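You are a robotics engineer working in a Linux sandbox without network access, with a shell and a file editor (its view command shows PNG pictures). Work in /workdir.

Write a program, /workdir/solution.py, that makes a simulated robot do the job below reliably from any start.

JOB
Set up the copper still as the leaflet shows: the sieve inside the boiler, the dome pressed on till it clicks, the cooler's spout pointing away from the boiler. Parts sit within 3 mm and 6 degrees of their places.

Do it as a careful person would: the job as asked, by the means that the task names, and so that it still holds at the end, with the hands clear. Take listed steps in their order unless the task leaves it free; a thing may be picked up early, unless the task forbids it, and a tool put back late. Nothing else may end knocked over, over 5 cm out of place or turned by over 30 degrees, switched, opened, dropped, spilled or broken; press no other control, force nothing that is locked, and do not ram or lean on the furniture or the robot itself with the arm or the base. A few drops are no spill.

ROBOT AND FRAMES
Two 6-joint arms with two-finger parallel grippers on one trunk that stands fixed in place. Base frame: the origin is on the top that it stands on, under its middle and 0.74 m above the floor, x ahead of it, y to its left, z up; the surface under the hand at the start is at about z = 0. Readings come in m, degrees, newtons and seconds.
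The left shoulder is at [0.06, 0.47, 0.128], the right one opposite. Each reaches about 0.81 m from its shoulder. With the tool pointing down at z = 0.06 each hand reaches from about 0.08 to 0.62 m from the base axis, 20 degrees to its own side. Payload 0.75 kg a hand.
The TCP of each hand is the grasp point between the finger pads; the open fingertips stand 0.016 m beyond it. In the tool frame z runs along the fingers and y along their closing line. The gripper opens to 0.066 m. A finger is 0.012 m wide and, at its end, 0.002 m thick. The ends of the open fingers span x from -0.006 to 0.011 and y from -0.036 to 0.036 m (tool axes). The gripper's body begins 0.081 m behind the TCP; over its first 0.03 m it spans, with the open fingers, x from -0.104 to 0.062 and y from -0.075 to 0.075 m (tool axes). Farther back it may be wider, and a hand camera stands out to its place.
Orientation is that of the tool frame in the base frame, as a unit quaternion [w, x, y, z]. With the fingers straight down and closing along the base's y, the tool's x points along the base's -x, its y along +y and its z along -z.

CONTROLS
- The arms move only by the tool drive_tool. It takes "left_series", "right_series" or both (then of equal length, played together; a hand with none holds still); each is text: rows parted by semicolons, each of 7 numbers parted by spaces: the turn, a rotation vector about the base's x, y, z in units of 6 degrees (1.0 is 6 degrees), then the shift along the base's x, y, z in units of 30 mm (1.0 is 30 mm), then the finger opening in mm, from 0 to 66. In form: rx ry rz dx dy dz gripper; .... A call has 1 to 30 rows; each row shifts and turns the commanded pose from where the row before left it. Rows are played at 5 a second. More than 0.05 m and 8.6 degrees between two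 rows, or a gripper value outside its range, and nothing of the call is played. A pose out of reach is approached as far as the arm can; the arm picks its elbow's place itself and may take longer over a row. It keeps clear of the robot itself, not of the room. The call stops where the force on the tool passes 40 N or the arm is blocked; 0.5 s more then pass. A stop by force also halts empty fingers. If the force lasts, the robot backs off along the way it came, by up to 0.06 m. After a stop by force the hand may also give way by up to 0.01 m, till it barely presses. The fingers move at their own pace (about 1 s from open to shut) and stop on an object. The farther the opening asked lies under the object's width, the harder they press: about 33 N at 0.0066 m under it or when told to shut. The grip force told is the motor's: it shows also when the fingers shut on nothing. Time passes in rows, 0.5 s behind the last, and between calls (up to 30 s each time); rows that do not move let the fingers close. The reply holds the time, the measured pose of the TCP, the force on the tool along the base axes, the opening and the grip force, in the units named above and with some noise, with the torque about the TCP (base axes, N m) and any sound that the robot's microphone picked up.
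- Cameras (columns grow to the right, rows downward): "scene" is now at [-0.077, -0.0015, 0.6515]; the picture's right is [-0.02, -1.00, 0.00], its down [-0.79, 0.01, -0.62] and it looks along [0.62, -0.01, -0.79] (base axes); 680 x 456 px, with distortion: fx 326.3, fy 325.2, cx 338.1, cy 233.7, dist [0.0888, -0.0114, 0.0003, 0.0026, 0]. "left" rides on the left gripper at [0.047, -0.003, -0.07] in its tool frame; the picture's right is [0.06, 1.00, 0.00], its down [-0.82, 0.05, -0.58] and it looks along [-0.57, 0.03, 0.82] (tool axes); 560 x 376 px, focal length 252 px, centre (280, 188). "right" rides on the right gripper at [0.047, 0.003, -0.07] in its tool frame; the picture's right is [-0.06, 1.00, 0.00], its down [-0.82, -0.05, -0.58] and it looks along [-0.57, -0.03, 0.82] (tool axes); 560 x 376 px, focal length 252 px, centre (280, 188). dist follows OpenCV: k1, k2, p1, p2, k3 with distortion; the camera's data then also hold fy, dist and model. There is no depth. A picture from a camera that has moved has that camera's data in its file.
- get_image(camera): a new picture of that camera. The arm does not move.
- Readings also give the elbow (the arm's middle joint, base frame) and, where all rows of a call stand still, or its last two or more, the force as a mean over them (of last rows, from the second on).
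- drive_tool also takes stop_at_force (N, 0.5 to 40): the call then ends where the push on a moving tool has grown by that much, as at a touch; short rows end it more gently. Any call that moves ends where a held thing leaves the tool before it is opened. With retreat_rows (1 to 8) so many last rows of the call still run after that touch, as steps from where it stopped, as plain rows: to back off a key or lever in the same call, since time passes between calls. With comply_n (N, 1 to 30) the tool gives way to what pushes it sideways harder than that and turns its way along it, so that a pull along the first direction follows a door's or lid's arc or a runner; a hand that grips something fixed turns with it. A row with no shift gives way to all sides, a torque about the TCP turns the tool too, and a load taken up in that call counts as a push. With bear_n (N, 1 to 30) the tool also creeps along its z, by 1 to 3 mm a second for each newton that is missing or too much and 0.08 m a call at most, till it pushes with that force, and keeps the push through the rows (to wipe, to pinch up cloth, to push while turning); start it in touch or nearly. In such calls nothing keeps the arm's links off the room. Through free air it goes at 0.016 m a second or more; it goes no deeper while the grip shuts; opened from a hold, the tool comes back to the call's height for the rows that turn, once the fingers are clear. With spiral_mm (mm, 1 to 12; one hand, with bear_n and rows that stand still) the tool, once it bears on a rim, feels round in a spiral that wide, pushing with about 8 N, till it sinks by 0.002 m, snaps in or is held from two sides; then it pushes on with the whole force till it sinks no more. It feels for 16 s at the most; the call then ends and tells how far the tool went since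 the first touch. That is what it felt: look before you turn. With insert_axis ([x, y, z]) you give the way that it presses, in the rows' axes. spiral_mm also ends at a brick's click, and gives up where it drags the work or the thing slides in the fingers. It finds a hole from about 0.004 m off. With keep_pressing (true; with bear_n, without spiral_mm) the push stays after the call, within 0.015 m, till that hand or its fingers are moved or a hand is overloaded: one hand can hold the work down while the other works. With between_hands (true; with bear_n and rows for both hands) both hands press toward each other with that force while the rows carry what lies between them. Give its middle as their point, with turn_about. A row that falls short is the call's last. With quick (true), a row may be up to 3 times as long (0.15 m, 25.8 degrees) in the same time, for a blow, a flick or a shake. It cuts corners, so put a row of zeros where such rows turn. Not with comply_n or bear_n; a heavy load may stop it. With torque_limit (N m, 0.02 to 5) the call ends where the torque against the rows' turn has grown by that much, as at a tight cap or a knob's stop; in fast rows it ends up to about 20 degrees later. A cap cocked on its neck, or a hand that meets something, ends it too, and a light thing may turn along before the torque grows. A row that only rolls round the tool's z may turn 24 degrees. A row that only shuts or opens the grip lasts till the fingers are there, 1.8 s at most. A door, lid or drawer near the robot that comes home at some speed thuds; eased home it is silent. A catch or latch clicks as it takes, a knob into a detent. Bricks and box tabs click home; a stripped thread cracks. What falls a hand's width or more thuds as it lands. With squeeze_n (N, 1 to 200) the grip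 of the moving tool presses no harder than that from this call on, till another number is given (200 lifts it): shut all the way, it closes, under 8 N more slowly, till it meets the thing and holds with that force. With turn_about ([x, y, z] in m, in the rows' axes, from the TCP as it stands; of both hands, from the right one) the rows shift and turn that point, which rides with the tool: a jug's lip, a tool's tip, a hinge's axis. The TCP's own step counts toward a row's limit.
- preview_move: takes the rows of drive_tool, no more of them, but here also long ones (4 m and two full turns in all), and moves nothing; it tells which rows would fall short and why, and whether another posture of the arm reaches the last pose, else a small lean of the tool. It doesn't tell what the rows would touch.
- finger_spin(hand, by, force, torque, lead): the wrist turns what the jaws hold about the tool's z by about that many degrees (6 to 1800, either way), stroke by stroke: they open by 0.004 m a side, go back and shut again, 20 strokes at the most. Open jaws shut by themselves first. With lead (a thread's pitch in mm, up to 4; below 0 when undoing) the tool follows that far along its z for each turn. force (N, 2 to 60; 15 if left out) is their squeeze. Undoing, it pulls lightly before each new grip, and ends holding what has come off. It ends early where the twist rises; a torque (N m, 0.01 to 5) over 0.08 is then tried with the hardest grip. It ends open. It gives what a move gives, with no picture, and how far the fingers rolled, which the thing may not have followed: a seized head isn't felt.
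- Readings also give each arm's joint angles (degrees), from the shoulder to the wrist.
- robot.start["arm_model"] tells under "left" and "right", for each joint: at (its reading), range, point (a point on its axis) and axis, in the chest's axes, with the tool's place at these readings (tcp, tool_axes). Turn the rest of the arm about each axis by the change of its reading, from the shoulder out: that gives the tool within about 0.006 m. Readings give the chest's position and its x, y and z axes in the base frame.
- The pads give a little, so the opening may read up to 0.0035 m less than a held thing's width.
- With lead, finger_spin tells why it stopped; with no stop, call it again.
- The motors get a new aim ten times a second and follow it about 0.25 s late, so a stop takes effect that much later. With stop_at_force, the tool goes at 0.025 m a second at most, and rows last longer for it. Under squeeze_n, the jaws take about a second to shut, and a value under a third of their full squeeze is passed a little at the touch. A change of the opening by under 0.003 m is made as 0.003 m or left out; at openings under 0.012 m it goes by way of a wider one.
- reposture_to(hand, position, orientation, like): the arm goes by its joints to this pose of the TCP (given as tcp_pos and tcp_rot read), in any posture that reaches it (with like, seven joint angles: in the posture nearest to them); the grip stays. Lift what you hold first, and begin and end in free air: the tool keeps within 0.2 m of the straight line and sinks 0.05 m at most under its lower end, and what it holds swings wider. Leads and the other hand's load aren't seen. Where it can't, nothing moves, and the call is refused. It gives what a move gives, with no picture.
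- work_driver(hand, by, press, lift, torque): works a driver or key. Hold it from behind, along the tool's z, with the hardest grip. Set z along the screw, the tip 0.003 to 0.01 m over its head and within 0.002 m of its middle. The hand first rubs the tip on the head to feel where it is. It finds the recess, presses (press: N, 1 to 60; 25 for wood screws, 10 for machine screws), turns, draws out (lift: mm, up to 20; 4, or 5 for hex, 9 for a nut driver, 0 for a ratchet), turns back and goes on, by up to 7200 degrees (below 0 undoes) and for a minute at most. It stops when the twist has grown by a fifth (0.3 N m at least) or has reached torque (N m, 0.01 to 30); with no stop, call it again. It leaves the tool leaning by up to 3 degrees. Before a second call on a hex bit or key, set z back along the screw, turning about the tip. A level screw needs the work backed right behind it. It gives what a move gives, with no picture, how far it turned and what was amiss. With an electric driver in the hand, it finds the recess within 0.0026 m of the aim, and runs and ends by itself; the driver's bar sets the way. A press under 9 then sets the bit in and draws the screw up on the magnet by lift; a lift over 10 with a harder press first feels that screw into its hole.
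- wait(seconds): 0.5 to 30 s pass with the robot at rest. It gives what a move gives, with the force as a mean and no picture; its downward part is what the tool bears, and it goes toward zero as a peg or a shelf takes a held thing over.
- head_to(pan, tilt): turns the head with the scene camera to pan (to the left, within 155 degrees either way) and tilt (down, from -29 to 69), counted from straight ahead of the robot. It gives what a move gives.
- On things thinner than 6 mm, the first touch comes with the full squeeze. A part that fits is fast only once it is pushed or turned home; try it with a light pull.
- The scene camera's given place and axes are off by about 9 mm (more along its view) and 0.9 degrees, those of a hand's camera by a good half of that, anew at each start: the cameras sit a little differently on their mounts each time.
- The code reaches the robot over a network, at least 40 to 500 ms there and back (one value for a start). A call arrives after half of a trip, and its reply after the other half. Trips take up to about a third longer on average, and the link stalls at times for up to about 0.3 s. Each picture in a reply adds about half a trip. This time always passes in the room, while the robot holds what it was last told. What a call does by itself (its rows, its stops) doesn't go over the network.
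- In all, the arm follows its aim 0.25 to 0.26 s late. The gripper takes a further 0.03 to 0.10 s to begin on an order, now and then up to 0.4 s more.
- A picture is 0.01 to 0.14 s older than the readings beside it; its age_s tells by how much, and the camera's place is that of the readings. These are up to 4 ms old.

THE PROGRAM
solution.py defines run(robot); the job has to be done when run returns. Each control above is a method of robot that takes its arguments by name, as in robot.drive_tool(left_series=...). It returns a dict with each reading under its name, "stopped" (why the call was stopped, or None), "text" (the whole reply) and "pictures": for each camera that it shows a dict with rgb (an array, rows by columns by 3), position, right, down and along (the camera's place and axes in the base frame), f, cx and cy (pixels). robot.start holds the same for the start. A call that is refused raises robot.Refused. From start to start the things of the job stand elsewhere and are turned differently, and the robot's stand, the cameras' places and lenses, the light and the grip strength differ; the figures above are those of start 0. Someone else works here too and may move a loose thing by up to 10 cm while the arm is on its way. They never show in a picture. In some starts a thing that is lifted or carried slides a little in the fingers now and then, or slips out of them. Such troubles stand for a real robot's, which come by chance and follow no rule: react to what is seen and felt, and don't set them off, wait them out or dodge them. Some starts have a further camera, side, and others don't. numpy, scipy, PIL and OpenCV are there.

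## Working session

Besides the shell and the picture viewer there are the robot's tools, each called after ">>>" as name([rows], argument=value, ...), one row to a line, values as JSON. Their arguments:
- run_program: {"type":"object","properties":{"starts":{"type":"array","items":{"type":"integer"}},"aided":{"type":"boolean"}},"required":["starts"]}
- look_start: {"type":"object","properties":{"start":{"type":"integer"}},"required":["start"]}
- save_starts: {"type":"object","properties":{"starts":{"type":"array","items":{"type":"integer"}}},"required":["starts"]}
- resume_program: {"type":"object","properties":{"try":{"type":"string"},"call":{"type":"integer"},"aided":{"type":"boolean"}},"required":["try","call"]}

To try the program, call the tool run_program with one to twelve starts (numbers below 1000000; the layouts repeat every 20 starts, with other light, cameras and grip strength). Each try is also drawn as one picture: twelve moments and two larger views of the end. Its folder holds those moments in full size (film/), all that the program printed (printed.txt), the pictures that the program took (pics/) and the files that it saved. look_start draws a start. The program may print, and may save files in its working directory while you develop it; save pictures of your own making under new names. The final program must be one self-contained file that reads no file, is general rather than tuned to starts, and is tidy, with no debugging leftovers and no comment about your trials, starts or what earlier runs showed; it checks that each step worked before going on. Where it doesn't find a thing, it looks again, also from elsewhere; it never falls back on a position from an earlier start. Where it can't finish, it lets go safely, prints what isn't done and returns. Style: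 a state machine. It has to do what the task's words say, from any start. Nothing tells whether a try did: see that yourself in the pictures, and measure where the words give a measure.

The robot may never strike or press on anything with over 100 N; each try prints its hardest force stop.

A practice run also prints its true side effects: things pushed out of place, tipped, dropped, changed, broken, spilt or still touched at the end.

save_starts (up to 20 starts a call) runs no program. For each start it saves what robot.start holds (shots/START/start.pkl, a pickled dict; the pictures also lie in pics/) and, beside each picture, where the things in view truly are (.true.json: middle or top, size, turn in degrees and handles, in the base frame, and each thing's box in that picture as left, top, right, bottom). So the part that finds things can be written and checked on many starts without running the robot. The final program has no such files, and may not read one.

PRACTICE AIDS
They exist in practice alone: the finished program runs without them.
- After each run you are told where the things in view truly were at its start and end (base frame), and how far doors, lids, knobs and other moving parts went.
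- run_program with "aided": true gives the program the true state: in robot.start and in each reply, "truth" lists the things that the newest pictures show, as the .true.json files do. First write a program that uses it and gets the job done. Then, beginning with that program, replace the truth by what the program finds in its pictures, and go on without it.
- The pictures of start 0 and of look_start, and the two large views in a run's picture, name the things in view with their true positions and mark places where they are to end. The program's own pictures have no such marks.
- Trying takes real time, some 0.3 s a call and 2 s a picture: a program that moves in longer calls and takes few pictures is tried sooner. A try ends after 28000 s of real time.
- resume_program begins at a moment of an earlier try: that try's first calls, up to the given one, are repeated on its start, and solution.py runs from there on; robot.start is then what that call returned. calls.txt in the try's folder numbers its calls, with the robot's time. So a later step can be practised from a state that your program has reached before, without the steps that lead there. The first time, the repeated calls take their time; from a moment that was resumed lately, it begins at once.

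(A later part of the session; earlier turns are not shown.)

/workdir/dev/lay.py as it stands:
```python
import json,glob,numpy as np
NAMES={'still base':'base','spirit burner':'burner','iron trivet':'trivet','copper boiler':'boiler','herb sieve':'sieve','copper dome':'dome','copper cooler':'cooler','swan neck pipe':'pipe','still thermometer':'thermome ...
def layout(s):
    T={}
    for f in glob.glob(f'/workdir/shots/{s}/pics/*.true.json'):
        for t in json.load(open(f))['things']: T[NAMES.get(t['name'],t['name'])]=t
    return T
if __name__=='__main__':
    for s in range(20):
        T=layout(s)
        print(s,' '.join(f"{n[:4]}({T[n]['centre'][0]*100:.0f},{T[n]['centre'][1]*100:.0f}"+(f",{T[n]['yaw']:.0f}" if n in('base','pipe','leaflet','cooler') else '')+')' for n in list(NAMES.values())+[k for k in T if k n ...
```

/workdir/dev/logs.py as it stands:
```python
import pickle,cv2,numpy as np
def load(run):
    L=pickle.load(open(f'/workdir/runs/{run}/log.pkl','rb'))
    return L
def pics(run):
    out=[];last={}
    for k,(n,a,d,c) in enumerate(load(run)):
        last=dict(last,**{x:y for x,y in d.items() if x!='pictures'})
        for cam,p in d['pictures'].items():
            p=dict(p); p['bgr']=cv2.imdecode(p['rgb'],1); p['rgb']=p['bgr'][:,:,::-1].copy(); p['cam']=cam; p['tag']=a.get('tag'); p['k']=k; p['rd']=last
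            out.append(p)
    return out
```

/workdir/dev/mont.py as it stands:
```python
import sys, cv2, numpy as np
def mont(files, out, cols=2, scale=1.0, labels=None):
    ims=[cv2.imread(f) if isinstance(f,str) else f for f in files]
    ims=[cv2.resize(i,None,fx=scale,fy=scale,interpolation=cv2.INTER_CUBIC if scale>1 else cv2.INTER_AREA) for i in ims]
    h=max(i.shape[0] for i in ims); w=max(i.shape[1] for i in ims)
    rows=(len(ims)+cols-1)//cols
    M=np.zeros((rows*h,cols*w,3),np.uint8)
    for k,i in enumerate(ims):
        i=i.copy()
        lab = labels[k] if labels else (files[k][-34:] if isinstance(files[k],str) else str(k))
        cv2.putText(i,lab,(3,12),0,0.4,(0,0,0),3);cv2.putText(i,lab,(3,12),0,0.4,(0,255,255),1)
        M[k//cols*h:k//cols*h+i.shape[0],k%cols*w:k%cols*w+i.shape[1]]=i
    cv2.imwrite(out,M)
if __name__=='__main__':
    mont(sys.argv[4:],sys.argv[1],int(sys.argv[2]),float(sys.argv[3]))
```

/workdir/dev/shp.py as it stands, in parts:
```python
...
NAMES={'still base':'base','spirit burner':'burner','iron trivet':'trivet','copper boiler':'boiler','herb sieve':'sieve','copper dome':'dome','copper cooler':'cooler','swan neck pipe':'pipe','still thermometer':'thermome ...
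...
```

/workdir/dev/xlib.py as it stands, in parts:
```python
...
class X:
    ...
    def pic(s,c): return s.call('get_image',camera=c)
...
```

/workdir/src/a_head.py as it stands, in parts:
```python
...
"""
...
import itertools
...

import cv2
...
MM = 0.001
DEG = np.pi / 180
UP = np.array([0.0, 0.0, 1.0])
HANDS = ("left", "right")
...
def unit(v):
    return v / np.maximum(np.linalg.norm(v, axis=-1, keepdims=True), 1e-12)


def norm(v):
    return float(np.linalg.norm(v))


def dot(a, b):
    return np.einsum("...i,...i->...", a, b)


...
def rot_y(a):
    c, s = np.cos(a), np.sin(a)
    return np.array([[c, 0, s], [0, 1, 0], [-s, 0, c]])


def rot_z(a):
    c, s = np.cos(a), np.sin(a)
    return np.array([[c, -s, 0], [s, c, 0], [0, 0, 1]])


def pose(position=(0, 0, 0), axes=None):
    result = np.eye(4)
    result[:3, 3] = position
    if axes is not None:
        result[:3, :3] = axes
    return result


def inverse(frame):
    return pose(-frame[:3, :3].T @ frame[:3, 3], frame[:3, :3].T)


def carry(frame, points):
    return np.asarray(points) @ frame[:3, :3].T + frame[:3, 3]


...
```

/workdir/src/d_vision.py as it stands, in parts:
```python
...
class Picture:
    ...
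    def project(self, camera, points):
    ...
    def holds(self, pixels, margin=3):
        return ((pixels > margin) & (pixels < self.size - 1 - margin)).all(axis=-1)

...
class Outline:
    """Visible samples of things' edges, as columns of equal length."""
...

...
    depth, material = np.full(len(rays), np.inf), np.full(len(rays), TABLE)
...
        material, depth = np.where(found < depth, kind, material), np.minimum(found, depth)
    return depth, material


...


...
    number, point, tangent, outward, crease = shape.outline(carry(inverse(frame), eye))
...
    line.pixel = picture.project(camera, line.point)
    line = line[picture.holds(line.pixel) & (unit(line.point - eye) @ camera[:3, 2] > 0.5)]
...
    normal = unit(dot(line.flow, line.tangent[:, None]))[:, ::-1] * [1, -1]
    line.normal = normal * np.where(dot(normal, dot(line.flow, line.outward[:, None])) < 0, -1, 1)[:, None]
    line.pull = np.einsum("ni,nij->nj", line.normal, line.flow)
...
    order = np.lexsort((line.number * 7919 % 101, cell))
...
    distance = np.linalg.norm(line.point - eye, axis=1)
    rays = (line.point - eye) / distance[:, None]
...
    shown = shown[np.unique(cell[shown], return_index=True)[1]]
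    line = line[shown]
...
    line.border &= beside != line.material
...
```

View /workdir/tmp/m.png

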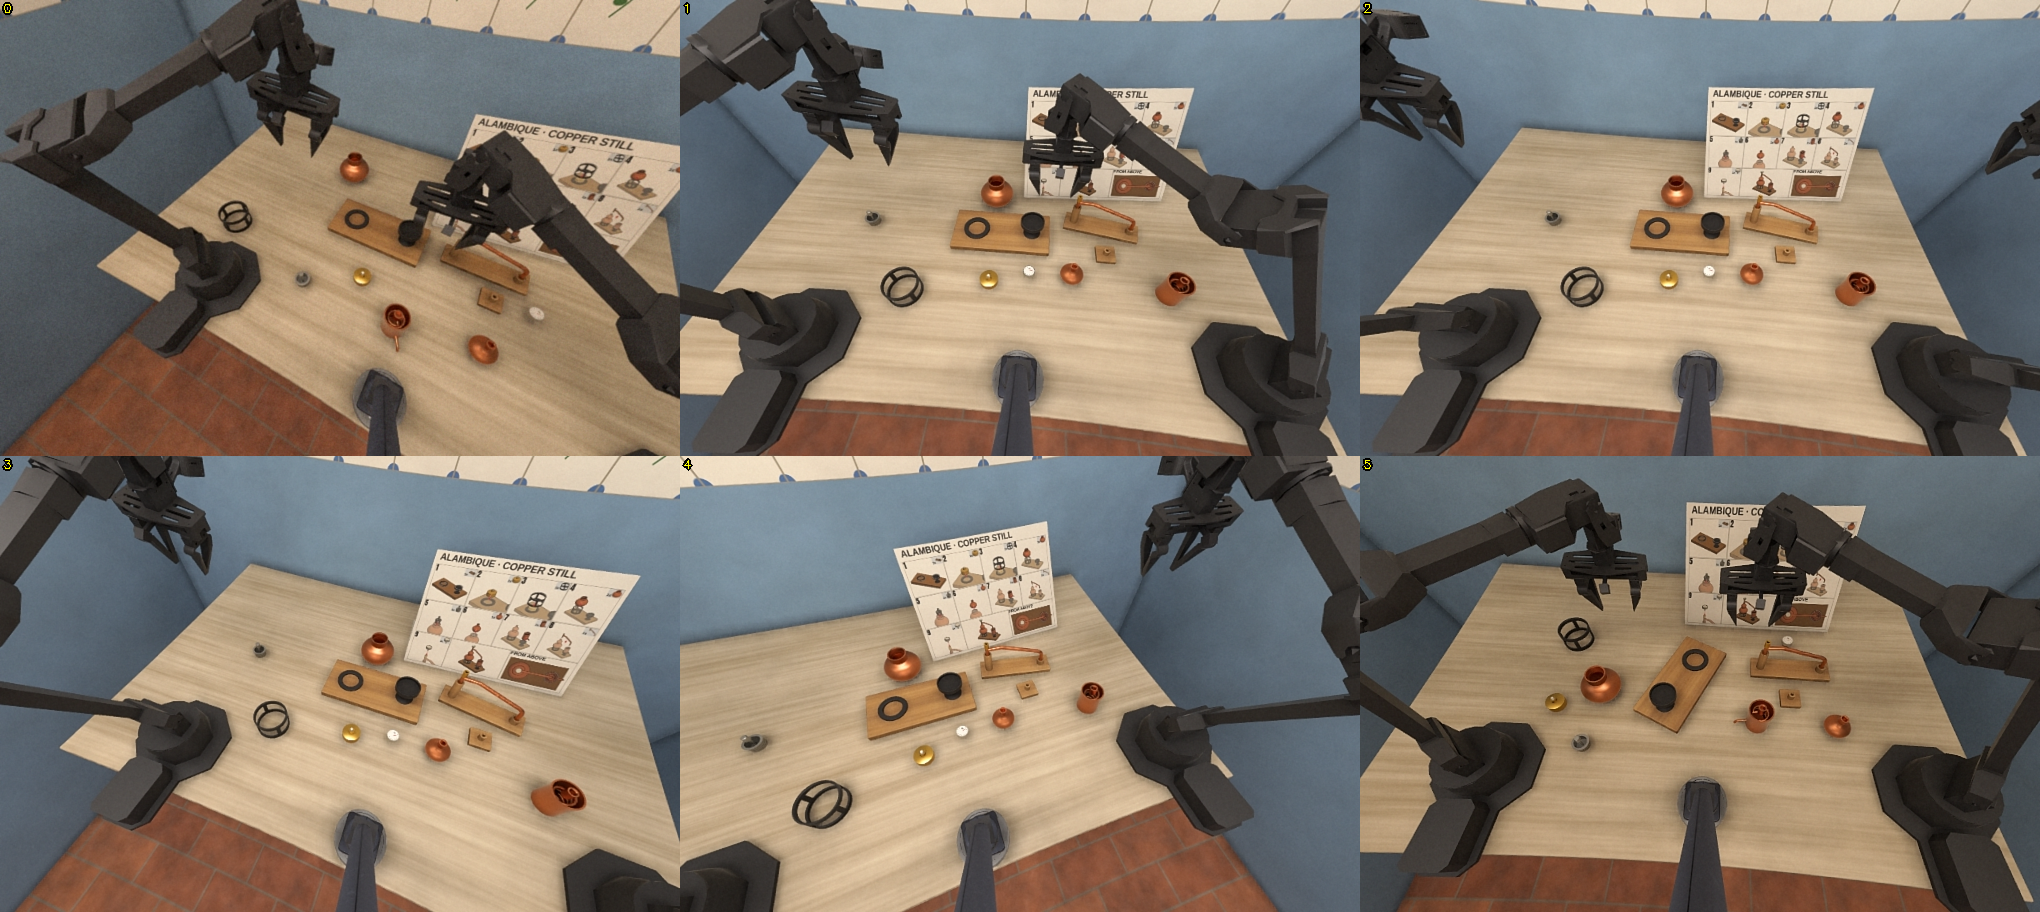

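```bash
cd /workdir && ls src && mkdir -p dev/old && cp src/*.py dev/old/ && sed -i "s#/workdir/src/{f}.py#/workdir/dev/old/{f}.py#" dev/shp.py && cat > src/b_solids.py <<'E'


# ---------------------------------------------------------------- solids

TABLE, WOOD, IRON, COPPER, BRASS, STEEL, ROBOT = range(7)
SKIN = 0.4 * MM     # solids are this much thinner to a ray, so that none hides its own outline


def spread(length, pitch=1.0):
    """Evenly spaced shares of a length."""
    count = max(1, int(length / pitch + 0.37))
    return (np.arange(count) + 0.5) / count


def circle(radius, pitch=1.0):
    angle = spread(2 * np.pi * radius, pitch) * 2 * np.pi
    return np.c_[np.cos(angle), np.sin(angle), 0 * angle]


def box_corners(low, high):
    return np.array(list(itertools.product(*zip(low, high))), float)


def clip_rays(planes, eye, rays):
    """Where rays enter and leave the convex solid given by its planes."""
    height = planes[:, :3] @ eye + planes[:, 3]
    rate = rays @ planes[:, :3].T
    reach = -height / np.where(np.abs(rate) < 1e-9, 1e-9, rate)
    enter = np.where(rate <= -1e-9, reach, 0).max(axis=1)
    leave = np.where(rate > -1e-9, reach, np.inf).min(axis=1)
    return np.maximum(enter, 0), leave


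class Solid:
    """A piece of a shape.

    edges: rows of point, tangent, the two faces' normals and whether it shows as a crease.
    rounds: rows of axis point, axis, radius and the normal's radial and axial share; the
    outline of these surfaces slides with the point of view.
    balls: rows of point and radius that stand in for the solid when it moves.
    """

    def __init__(self, material):
        self.material = material
        self.edges, self.rounds, self.balls = np.zeros((0, 13)), np.zeros((0, 9)), np.zeros((0, 4))

    def add_edges(self, points, tangent, first, second, crease):
        columns = [np.broadcast_to(c, points.shape) for c in (points * MM, tangent, first, second)]
        self.edges = np.vstack([self.edges, np.c_[np.hstack(columns), np.full(len(points), crease)]])

    def add_rounds(self, points, axis, radii, normal):
        count = len(points)
        rows = np.c_[points * MM, np.tile(axis, (count, 1)), radii * MM, np.tile(normal, (count, 1))]
        self.rounds = np.vstack([self.rounds, rows])

    def add_balls(self, points, radius=0):
        self.balls = np.vstack([self.balls, np.c_[points, np.full(len(points), radius)] * MM])


class Lathe(Solid):
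    """A turned solid. Its (radius, height) profile runs outward, up, inward and down;
    a third entry marks a corner that shows as a line."""
    CELL = 0.2

    def __init__(self, material, profile, x=0.0):
        super().__init__(material)
        corners = np.array([c[:2] for c in profile], float)
        sides = np.roll(corners, -1, axis=0) - corners
        normals = unit(np.c_[sides[:, 1], -sides[:, 0]])
        for k, (r, z) in enumerate(corners):
            before, after, crease = normals[k - 1], normals[k], len(profile[k]) > 2
            if r > 0 and (crease or before[0] * after[1] > before[1] * after[0]):
                out = circle(r)
                self.add_edges(out * r + [x, 0, z], np.cross(UP, out), out * before[0] + UP * before[1],
                               out * after[0] + UP * after[1], crease)
                self.add_balls(circle(r, 2 + r / 4) * r + [x, 0, z])
            if abs(after[0]) > 0.05 and r + sides[k, 0] / 2 > 0:
                along = corners[k] + np.outer(spread(norm(sides[k])), sides[k])
                self.add_rounds(np.outer(along[:, 1], UP) + [x, 0, 0], UP, along[:, 0], after)
                for r, z in along[14:-7:14] if after[0] > 0 else ():
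                    self.add_balls(circle(r, 2 + r / 4) * r + [x, 0, z])
        radius, low, high = corners[:, 0].max(), corners[:, 1].min(), corners[:, 1].max()
        self.origin = np.array([x, 0, low - 1]) * MM
        self.corners = box_corners((x - radius, -radius, low), (x + radius, radius, high)) * MM
        self.planes = np.unique(ConvexHull(self.corners).equations.round(9), axis=0)
        section = np.zeros((int((high - low + 2) / self.CELL), int((radius + 1) / self.CELL)), np.uint8)
        cv2.fillPoly(section, [np.round((corners - [0, low - 1]) / self.CELL).astype(np.int32)], 1)
        self.section = cv2.erode(section, cv2.getStructuringElement(cv2.MORPH_ELLIPSE, (5, 5))) > 0
        self.field = cv2.distanceTransform(1 - section, cv2.DIST_L2, 5)

    def hit(self, eye, rays):
        enter, leave = clip_rays(self.planes, eye, rays)
        result = np.full(len(rays), np.inf)
        chosen = np.flatnonzero(enter < leave)
        if len(chosen):
            span = (leave - enter)[chosen]
            steps = np.linspace(0, 1, int(span.max() / (1.2 * MM)) + 2)
            depth = (enter[chosen, None] + span[:, None] * steps).astype(np.float32)
            start, ray = (eye - self.origin).astype(np.float32), rays[chosen].astype(np.float32)
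            x, y, z = (start[k] + ray[:, k, None] * depth for k in range(3))
            scale = np.float32(1 / (self.CELL * MM))
            column = np.minimum((np.sqrt(x * x + y * y) * scale + 0.5).astype(int), self.section.shape[1] - 1)
            inside = self.section[(z * scale + 0.5).astype(int), column]
            result[chosen] = np.where(inside, depth, np.inf).min(axis=1)
        return result

    def distance(self, points):
        x, y, z = (points - self.origin).T / (self.CELL * MM)
        cells = np.array([z, np.hypot(x, y)])
        nearest = np.clip(cells, 0, np.array(self.field.shape)[:, None] - 1)
        within = self.field[tuple((nearest + 0.5).astype(int))]
        return np.sqrt(within ** 2 + ((cells - nearest) ** 2).sum(axis=0)) * self.CELL * MM


class Tube(Solid):
    """A round bar along a line of points."""

    def __init__(self, material, points, radius, outlined=True):
        super().__init__(material)
        points = np.array(points, float)
        self.bars = [(a * MM, unit(b - a), norm(b - a) * MM) for a, b in zip(points, points[1:])]
        self.radius = radius * MM
        self.corners = box_corners(points.min(axis=0) - radius, points.max(axis=0) + radius) * MM
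        for a, b in zip(points, points[1:]):
            self.add_balls(np.linspace(a, b, int(norm(b - a) / radius) + 2), radius)
            if outlined:
                along = a + np.outer(spread(norm(b - a)), b - a)
                self.add_rounds(along, unit(b - a), np.full(len(along), radius), (1, 0))

    def hit(self, eye, rays):
        result = np.full(len(rays), np.inf)
        for start, axis, length in self.bars:
            offset, slant = start - eye, rays @ axis
            along = np.clip((slant * (rays @ offset) - offset @ axis) / np.maximum(1 - slant ** 2, 1e-9), 0, length)
            nearest = offset + np.outer(along, axis)
            depth = dot(nearest, rays)
            inside = (self.radius - SKIN) ** 2 - (dot(nearest, nearest) - depth ** 2)
            result = np.minimum(result, np.where((inside > 0) & (depth > 0), depth - np.sqrt(np.abs(inside)), np.inf))
        return result

    def distance(self, points):
        offsets = [points - start - np.outer(np.clip((points - start) @ axis, 0, length), axis)
                   for start, axis, length in self.bars]
        return np.sqrt(np.min([dot(offset, offset) for offset in offsets], axis=0)) - self.radius


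class Block(Solid):
    """The convex hull of some corners."""

    def __init__(self, material, corners, outlined=True):
        super().__init__(material)
        corners = np.array(corners, float)
        hull = ConvexHull(corners)
        self.corners = corners * MM
        self.planes = np.unique(hull.equations.round(9), axis=0) * [1, 1, 1, MM]
        self.add_balls(corners)
        for face, neighbours in enumerate(hull.neighbors):
            for other in neighbours[neighbours > face]:
                first, second = hull.equations[[face, other], :3]
                a, b = corners[np.intersect1d(hull.simplices[face], hull.simplices[other])]
                self.add_balls(a + np.outer(spread(norm(b - a), 9), b - a))
                if outlined and first @ second < 0.999:
                    self.add_edges(a + np.outer(spread(norm(b - a)), b - a), unit(b - a), first, second, False)

    def hit(self, eye, rays):
        enter, leave = clip_rays(self.planes + [0, 0, 0, SKIN], eye, rays)
        return np.where(enter < leave, enter, np.inf)

    def distance(self, points):
        return (self.planes[:, :3] @ points.T + self.planes[:, 3:]).max(axis=0)


class Shape:
    """A rigid thing made of solids."""

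    def __init__(self, *solids):
        self.solids = solids
        self.edges = np.vstack([s.edges for s in solids])
        self.rounds = np.vstack([s.rounds for s in solids])
        self.balls = np.vstack([s.balls for s in solids])
        self.materials = np.concatenate([np.full(len(s.edges), s.material) for s in solids]
                                        + 2 * [np.full(len(s.rounds), s.material) for s in solids])
        corners = np.vstack([s.corners for s in solids])
        self.middle = (corners.min(axis=0) + corners.max(axis=0)) / 2
        self.radius = (np.linalg.norm(self.balls[:, :3] - self.middle, axis=1) + self.balls[:, 3]).max() + MM

    def outline(self, eye):
        """Sample numbers, points, tangents, outward directions and crease flags, as seen from eye."""
        e, r = self.edges, self.rounds
        view = eye - e[:, :3]
        first, second = dot(view, e[:, 6:9]) > 0, dot(view, e[:, 9:12]) > 0
        crease = first & second & (e[:, 12] > 0)
        shown = np.flatnonzero((first != second) | crease)
        e = e[shown]
        pieces = [(shown, e[:, :3], e[:, 3:6], e[:, 6:9] + e[:, 9:12], crease[shown])]
        view, axis = eye - r[:, :3], r[:, 3:6]
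        height = dot(view, axis)
        flat = view - axis * height[:, None]
        cosine = (r[:, 6] - r[:, 8] * height / r[:, 7]) / np.maximum(np.linalg.norm(flat, axis=1), 1e-9)
        shown = np.flatnonzero(np.abs(cosine) < 1)
        r, axis, flat, cosine = r[shown], axis[shown], unit(flat[shown]), cosine[shown, None]
        for k, side in enumerate((1, -1)):
            out = flat * cosine + side * np.cross(axis, flat) * np.sqrt(1 - cosine ** 2)
            pieces.append((shown + len(self.edges) + k * len(self.rounds), r[:, :3] + out * r[:, 6:7],
                           axis * r[:, 7:8] - out * r[:, 8:9], out * r[:, 7:8] + axis * r[:, 8:9],
                           np.zeros(len(r), bool)))
        return [np.concatenate(column) for column in zip(*pieces)]

    def hit(self, eye, rays):
        """Distance to the first surface along each ray, and its material."""
        depth, material = np.full(len(rays), np.inf), np.full(len(rays), TABLE)
        offset = self.middle - eye
        near = np.flatnonzero(offset @ offset - np.maximum(rays @ offset, 0) ** 2 < self.radius ** 2)
        for solid in self.solids if len(near) else ():
            found = solid.hit(eye, rays[near])
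            closer = found < depth[near]
            depth[near[closer]], material[near[closer]] = found[closer], solid.material
        return depth, material

    def distance(self, points):
        return np.min([solid.distance(points) for solid in self.solids], axis=0)

    def lowest(self, frames):
        """The height of the lowest point, for one frame or many."""
        return (frames[..., 2, :3] @ self.balls[:, :3].T - self.balls[:, 3]).min(axis=-1) + frames[..., 2, 3]


def gaps(movers, shape, frame, enough=0.04):
    """How near the movers, each a shape with a series of frames, come to a body at each of their frames."""
    result, back = np.full(len(movers[0][1]), enough), inverse(frame)
    middle = carry(frame, shape.middle)
    for mover, frames in movers:
        middles = frames[:, :3, :3] @ mover.middle + frames[:, :3, 3]
        near = np.flatnonzero(dot(middles - middle, middles - middle) < (mover.radius + shape.radius + enough) ** 2)
        if len(near):
            near = near[shape.distance(carry(back, middles[near])) < mover.radius + enough]
        if len(near):
            local = back @ frames[near]
            points = mover.balls[:, :3] @ local[:, :3, :3].transpose(0, 2, 1) + local[:, None, :3, 3]
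            found = shape.distance(points.reshape(-1, 3)).reshape(len(near), -1) - mover.balls[:, 3]
            result[near] = np.minimum(result[near], found.min(axis=1))
    return result
E
cat > src/c_things.py <<'E'


# ---------------------------------------------------------------- the things of the job

def board(length, width, height, bevel):
    x, y = length / 2, width / 2
    return Block(WOOD, np.vstack([box_corners((-x, -y, bevel), (x, y, height - bevel)),
                                  box_corners((bevel - x, bevel - y, 0), (x - bevel, y - bevel, height))]))


def post(radius, bore, floor, height, x=0.0):
    return Lathe(WOOD, [(0, 10), (radius, 10), (radius, height), (bore, height), (bore, floor), (0, floor)], x)


def slab(width, section):
    return [(x, y, z) for x in (-width / 2, width / 2) for y, z in section]


RING, PEDESTAL = -70, 85    # along the base
LEG = (PEDESTAL - RING) / 2

SHAPES = {
    "leaflet": Shape(
        Block(STEEL, slab(420, [(-96.5, 2), (-93, 0), (42, 263), (38.5, 265)])),
        Block(WOOD, slab(400, [(-90, 0), (96.5, 0), (20, 215)]), outlined=False)),
    "base": Shape(
        board(270, 130, 18, 2),
        Lathe(IRON, [(23.5, 18), (36.5, 18), (36.5, 22), (35.5, 23), (24.5, 23), (23.5, 22)], RING),
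        Lathe(IRON, [(0, 18), (23.5, 18), (14.3, 27), (14.3, 46), (32, 58), (32, 70), (30, 70), (29, 69), (29, 64),
                     (0, 64)], PEDESTAL)),
    "rest": Shape(board(205, 60, 12, 1), post(11, 6.5, 59, 73, -LEG), post(11, 6.5, 14, 28, LEG)),
    "stand": Shape(board(50, 50, 12, 1), post(8, 3.8, 14, 28)),
    "burner": Shape(
        Lathe(BRASS, [(0, 0), (22.5, 0), (22.5, 19.3), (7, 24.6), (7, 30), (0, 30)]),
        Lathe(STEEL, [(0, 29), (3, 29), (3, 35), (0, 35)])),
    "trivet": Shape(
        Lathe(IRON, [(37.4, 0), (41, 0), (41, 10), (37.4, 10)]),
        Lathe(IRON, [(37.4, 40), (41, 40), (41, 50), (38.4, 50), (37.4, 49)]),
        *[Block(IRON, box_corners((37.4, -4.6, 9), (40.8, 4.6, 41)) @ rot_z(angle * DEG).T)
          for angle in (45, 135, 225, 315)]),
    "boiler": Shape(
        Lathe(COPPER, [(0, 0), (34.3, 0), (41.8, 5), (46.5, 12), (49.4, 21), (49.1, 30), (45.6, 38), (39, 47),
                       (29.5, 54), (24, 57.3), (24, 76, 1), (21.4, 76, 1), (20.4, 75), (20.4, 60), (0, 60)])),
    "sieve": Shape(
        Lathe(STEEL, [(0, 0), (17, 0), (17, 19.5), (19.7, 19.5), (19.7, 22), (14.4, 22, 1), (14.4, 2), (2.5, 2),
                      (2.5, 33.4), (6, 33.4), (6, 46), (5, 47), (0, 47)])),
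    "dome": Shape(
        Lathe(COPPER, [(0, 0), (19, 0), (19, 8.3), (25.1, 8.3), (28, 14), (28.8, 21), (25.8, 28), (19.6, 34),
                       (11.1, 40), (9, 46), (9, 60, 1), (6.5, 60, 1), (5.7, 59), (5.7, 48), (0, 48)])),
    "cooler": Shape(
        Lathe(COPPER, [(0, 0), (28, 0), (28, 69.7), (25.5, 69.7, 1), (25.5, 62), (9, 62), (9, 84, 1), (6.5, 84, 1),
                       (5.7, 83), (5.7, 72), (0, 72)]),
        Tube(COPPER, [(28, 0, 18), (47.4, 0, 18), (53.5, 0, 11.7)], 3)),
    "pipe": Shape(
        Tube(COPPER, [(3 - LEG, 0, 77.3), (-37.3, 0, 81.3), (69.7, 0, 49.6), (LEG, 0, 39.2), (LEG, 0, 20)], 5),
        Lathe(COPPER, [(0, 49), (5, 49), (5, 85), (0, 85)], -LEG),
        Lathe(COPPER, [(0, 0), (5, 0), (5, 20), (0, 21)], LEG),
        Lathe(BRASS, [(0, 84.2), (6.5, 84.2), (6.5, 101.4), (3.9, 101.4, 1), (3.9, 86), (0, 86)], -LEG)),
    "thermometer": Shape(
        Lathe(STEEL, [(0, 0), (2.5, 0), (2.5, 17), (15, 17), (15, 27), (13.8, 28, 1), (0, 28)])),
}
E
cat > src/e_arms.py <<'E'


# ---------------------------------------------------------------- the robot's build

SHOULDERS = {"left": pose((0.06, 0.47, 0.128)), "right": pose((0.06, -0.47, 0.128))}
JOINT_SIGNS = {"left": np.array([-1, 1, 1, -1, 1, -1]), "right": np.ones(6)}
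JOINT_AXES = (2, 1, 1, 0, 1, 0)
UPPER_ARM, FOREARM, HAND = np.array([0.05955, 0, 0.3]), 0.3, 0.19974
FLANGE = pose((HAND, 0, 0), rot_y(np.pi / 2))
LINKS = (pose(), pose(), pose(UPPER_ARM, rot_y(-np.pi / 2)), pose((FOREARM, 0, 0)), pose(), pose())
LOWEST_ANGLES = np.array([-110, -75, 26, -150, 9, -173]) * DEG
HIGHEST_ANGLES = np.array([110, 68, 165, 150, 124, 173]) * DEG
PARKED = np.array([0, -25, 95, 0, 100, 0]) * DEG
DOWN = np.diag([-1.0, 1.0, -1.0])
WIDE_OPEN = 0.066

MAST = Shape(Tube(ROBOT, [(0, 0, 0), (0, 0, 70)], 48), Tube(ROBOT, [(0, 0, 70), (-150, 0, 600)], 35),
             Tube(ROBOT, [(-160, 0, 650), (-100, 0, 680)], 25))
PLINTH = Shape(Lathe(ROBOT, [(0, -128), (112, -128), (112, -112), (80, -110), (75, -55), (60, -45), (60, 20), (0, 20)]))
LINK_SHAPES = {
    1: Shape(Tube(ROBOT, [(0, 0, 40), (0, 0, 290)], 34, False), Tube(ROBOT, [(10, 0, 300), (60, 0, 300)], 54, False)),
    2: Shape(Tube(ROBOT, [(0, 0, 0), (50, 0, 0)], 54, False), Tube(ROBOT, [(80, 0, 0), (295, 0, 0)], 35, False)),
    6: Shape(Tube(ROBOT, [(0, 0, -195), (0, 0, -120)], 35, False), Tube(ROBOT, [(0, -56, -96), (0, 56, -96)], 26, False),
             Tube(ROBOT, [(-30, 0, -120), (-78, 0, -100)], 30, False), Tube(ROBOT, [(20, 0, -100), (46, 0, -90)], 19, False)),
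}


@functools.lru_cache(64)
def fingers(gap):
    """Both fingers in the tool frame, at an opening in mm."""
    blade = np.array([(8.4, 0, 16), (-1.5, 0, 16), (8.4, 1.55, 16), (-1.5, 1.55, 16),
                      (20.5, 6.2, -45), (-23.8, 6.2, -45), (20.5, 29, -45), (-23.8, 29, -45)]) + [0, gap / 2, 0]
    knuckle = np.array([(0, 24, -52), (0, 20, -72)]) + [0, gap / 2, 0]
    return Shape(*[solid for side in ([1, 1, 1], [1, -1, 1])
                   for solid in (Block(ROBOT, blade * side), Tube(ROBOT, knuckle * side, 26, False))])


def chain(angles):
    """The frames of the six links and of the tool, seen from the shoulder, for one posture or many."""
    frames, frame = [], np.eye(4)
    for link, axis, angle in zip(LINKS, JOINT_AXES, np.moveaxis(np.asarray(angles), -1, 0)):
        i, j = (axis + 1) % 3, (axis + 2) % 3
        turn = np.tile(np.eye(4), angle.shape + (1, 1))
        turn[..., i, i] = turn[..., j, j] = np.cos(angle)
        turn[..., j, i], turn[..., i, j] = np.sin(angle), -np.sin(angle)
        frame = frame @ link @ turn
        frames.append(frame)
    return np.stack(frames + [frame @ FLANGE], axis=-3)


def jacobian(frames, point):
    """How each joint shifts a point of the tool and turns the tool."""
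    axes = frames[np.arange(6), :3, JOINT_AXES]
    return np.c_[np.cross(axes, point - frames[:6, :3, 3]), axes].T


def solve_arm(tools):
    """The postures for tool frames seen from the shoulder; not-a-number where there is none."""
    x, y, z = np.moveaxis(tools[..., :3, 3] - HAND * tools[..., :3, 2], -1, 0)
    out, upper = np.hypot(x, y), norm(UPPER_ARM)
    span = np.hypot(out, z)
    with np.errstate(invalid="ignore"):
        raised = np.arctan2(out, z) - np.arccos((upper ** 2 + span ** 2 - FOREARM ** 2) / (2 * upper * span))
        lowered = np.arctan2(out, z) + np.arccos((FOREARM ** 2 + span ** 2 - upper ** 2) / (2 * FOREARM * span))
    shoulder = raised - np.arctan2(UPPER_ARM[0], UPPER_ARM[2])
    angles = np.stack([np.arctan2(y, x), shoulder, lowered - shoulder, 0 * x, 0 * x, 0 * x], axis=-1)
    wrist = np.swapaxes(chain(angles)[..., 2, :3, :3], -1, -2) @ tools[..., :3, :3] @ FLANGE[:3, :3].T
    angles[..., 3] = np.arctan2(wrist[..., 1, 0], -wrist[..., 2, 0])
    angles[..., 4] = np.arccos(np.clip(wrist[..., 0, 0], -1, 1))
    angles[..., 5] = np.arctan2(wrist[..., 0, 1], wrist[..., 0, 2])
    allowed = ((angles > LOWEST_ANGLES) & (angles < HIGHEST_ANGLES)).all(axis=-1) & (out > 0.07)
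    return np.where(allowed[..., None], angles, np.nan)


def strain(angles):
    """A cost that grows as a posture nears its limits or twists the forearm."""
    room = np.minimum(angles - LOWEST_ANGLES, HIGHEST_ANGLES - angles) / (np.array([10, 10, 28, 20, 14, 22]) * DEG)
    cost = 6 * (np.maximum(1 - room, 0) ** 2).sum(axis=-1) + 0.5 * angles[..., 3] ** 2 + 0.03 * angles[..., 5] ** 2
    return np.where(room.min(axis=-1) > 0.25, cost, np.inf)
E
python - <<'E'
import re
s=open('/workdir/src/a_head.py').read().replace("import itertools\n","import functools\nimport itertools\nfrom typing import NamedTuple\n")
open('/workdir/src/a_head.py','w').write(s)
s=open('/workdir/src/d_vision.py').read()
s=s[:s.index('def cast(')]+'''def cast(eye, rays, bodies):
    """Distance and material of what each ray meets first among the bodies, each a shape with its frame."""
    depth, material = np.full(len(rays), np.inf), np.full(len(rays), TABLE)
    for shape, frame in bodies:
        found, kind = shape.hit((eye - frame[:3, 3]) @ frame[:3, :3], rays @ frame[:3, :3])
        material, depth = np.where(found < depth, kind, material), np.minimum(found, depth)
    return depth, material


def in_line(eye, body, others):
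    """Those of the other bodies that may show in front of a body or behind it."""
    offsets = np.array([carry(frame, shape.middle) - eye for shape, frame in [body, *others]])
    sines = np.array([shape.radius for shape, _ in [body, *others]]) / np.linalg.norm(offsets, axis=1)
    widths = np.where(sines < 1, np.arcsin(np.minimum(sines, 1)), np.pi)
    apart = np.arccos(np.clip(unit(offsets[1:]) @ unit(offsets[0]), -1, 1))
    return list(itertools.compress(others, apart < widths[0] + widths[1:]))


def trace(picture, camera, body, others=(), spacing=2.0):
    """The outline that a body should show among the others."""
    (shape, frame), eye = body, camera[:3, 3]
    number, point, tangent, outward, crease = shape.outline(carry(inverse(frame), eye))
    line = Outline(number=number, point=carry(frame, point), tangent=tangent @ frame[:3, :3].T,
                   outward=outward @ frame[:3, :3].T, border=~crease, material=shape.materials[number])
    line.pixel = picture.project(camera, line.point)
    line = line[picture.holds(line.pixel) & (unit(line.point - eye) @ camera[:3, 2] > 0.5)]
    line.flow = (picture.project(camera, line.point[:, None] + 1e-5 * np.eye(3)) - line.pixel[:, None]).swapaxes(1, 2) / 1e-5
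    normal = unit(dot(line.flow, line.tangent[:, None]))[:, ::-1] * [1, -1]
    line.normal = normal * np.where(dot(normal, dot(line.flow, line.outward[:, None])) < 0, -1, 1)[:, None]
    line.pull = np.einsum("ni,nij->nj", line.normal, line.flow)
    cell = np.c_[line.pixel // spacing, np.round(line.normal)].astype(int) @ [1, 1 << 12, 1 << 24, 1 << 27]
    order = np.lexsort((line.number * 7919 % 101, cell))
    order = order[np.arange(len(order)) - np.searchsorted(cell[order], cell[order]) < 3]
    line, cell, bodies = line[order], cell[order], [body, *in_line(eye, body, others)]
    distance = np.linalg.norm(line.point - eye, axis=1)
    rays = (line.point - eye) / distance[:, None]
    shown = np.flatnonzero(cast(eye, rays, bodies)[0] > distance - 0.5 * MM)
    shown = shown[np.unique(cell[shown], return_index=True)[1]]
    line = line[shown]
    depth, beside = cast(eye, unit(rays[shown] + unit(line.pull) * 2 / picture.focal[0]), bodies)
    line.border &= beside != line.material
    dark = np.isin(line.material, (IRON, ROBOT)) & np.isin(beside, (IRON, ROBOT))
    return line[~dark & (depth > distance[shown] - 0.01)]
'''
open('/workdir/src/d_vision.py','w').write(s)
E
cat > dev/lib.py <<'E'
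import sys,json,os,glob,time,pickle
sys.path.insert(0,'/workdir/dev')
for f in sorted(glob.glob('/workdir/src/*.py')): exec(compile(open(f).read(),f,'exec'))
from mont import mont
from lay import layout,NAMES
import logs
cv2.setNumThreads(1)
np.set_printoptions(precision=2,suppress=True,linewidth=170)
U6=np.array([MM]*3+[DEG]*3)
def true_pose(t):
    n=NAMES[t['name']]; R=rot_z(t['yaw']*DEG); c=np.array([*t['centre'][:2],t['foot_top_z'][0]])
    if n=='cooler': c=c-R@[.0145,0,0]
    return pose(c,R)
def canvas(pic,scale=2): return cv2.resize(pic.rgb[:,:,::-1].clip(0,255).astype(np.uint8),None,fx=scale,fy=scale,interpolation=cv2.INTER_CUBIC)
def dots(im,px,scale=2,col=(0,255,0)):
    for u in px:
        x,y=np.round((u+.5)*scale-.5).astype(int)
        if 0<=x<im.shape[1] and 0<=y<im.shape[0]: im[y:y+1+(scale>2),x:x+2]=col
def silhouette(im,pic,cam,bodies,scale=2,col=(0,255,0)):
    w,h=pic.size; g=np.mgrid[0:h:2,0:w:2][::-1].reshape(2,-1).T
    d=cast(cam[:3,3],pic.rays(cam,g),bodies)[0].reshape((h+1)//2,-1)
    m=cv2.resize(np.isfinite(d).astype(np.uint8),im.shape[1::-1],interpolation=cv2.INTER_LINEAR)
    cv2.drawContours(im,cv2.findContours(m,cv2.RETR_LIST,cv2.CHAIN_APPROX_NONE)[0],-1,col,1)
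E
cat > dev/t1.py <<'E'
from lib import *
ims=[]
for run,idx in (('004_start21',[0,38,10]),('005_start7',[0,3]),('005_start3',[0])):
    P=logs.pics(run); L=layout(int(run.split('start')[1])%20)
    for i in idx:
        p=P[i]; pic=Picture(p); B=[(MAST,pose()),(SHAPES['leaflet'],true_pose(L['leaflet']))]
        for h in HANDS:
            q=np.delete(p['rd'][h+'_joint angles'],2)*DEG*JOINT_SIGNS[h]; F=SHOULDERS[h]@chain(q)
            print((F[6,:3,3]-p['rd'][h+'_tcp_pos'])*1000,(solve_arm(chain(q)[6])-q)/DEG)
            B+=[(PLINTH,SHOULDERS[h]),(fingers(66),F[6])]+[(s,F[k]) for k,s in LINK_SHAPES.items()]
        im=canvas(pic,1); silhouette(im,pic,pic.told,B,1); ims.append(im)
mont(ims,'/workdir/tmp/m.png',3,1)
E
cd dev && export OMP_NUM_THREADS=1 OPENBLAS_NUM_THREADS=1 && python t1.py | head -4
```

```text
a_head.py
b_solids.py
d_vision.py
[-0.1   0.36  0.  ] [-0. -0.  0. -0.  0. -0.]
[ 0.18 -0.02 -0.13] [ 0.  0. -0. -0.  0.  0.]
[ 0.03 -0.38 -0.5 ] [-0. -0.  0.  0.  0. -0.]
[-0.17  0.42  0.28] [ 0. -0.  0. -0.  0.  0.]
```

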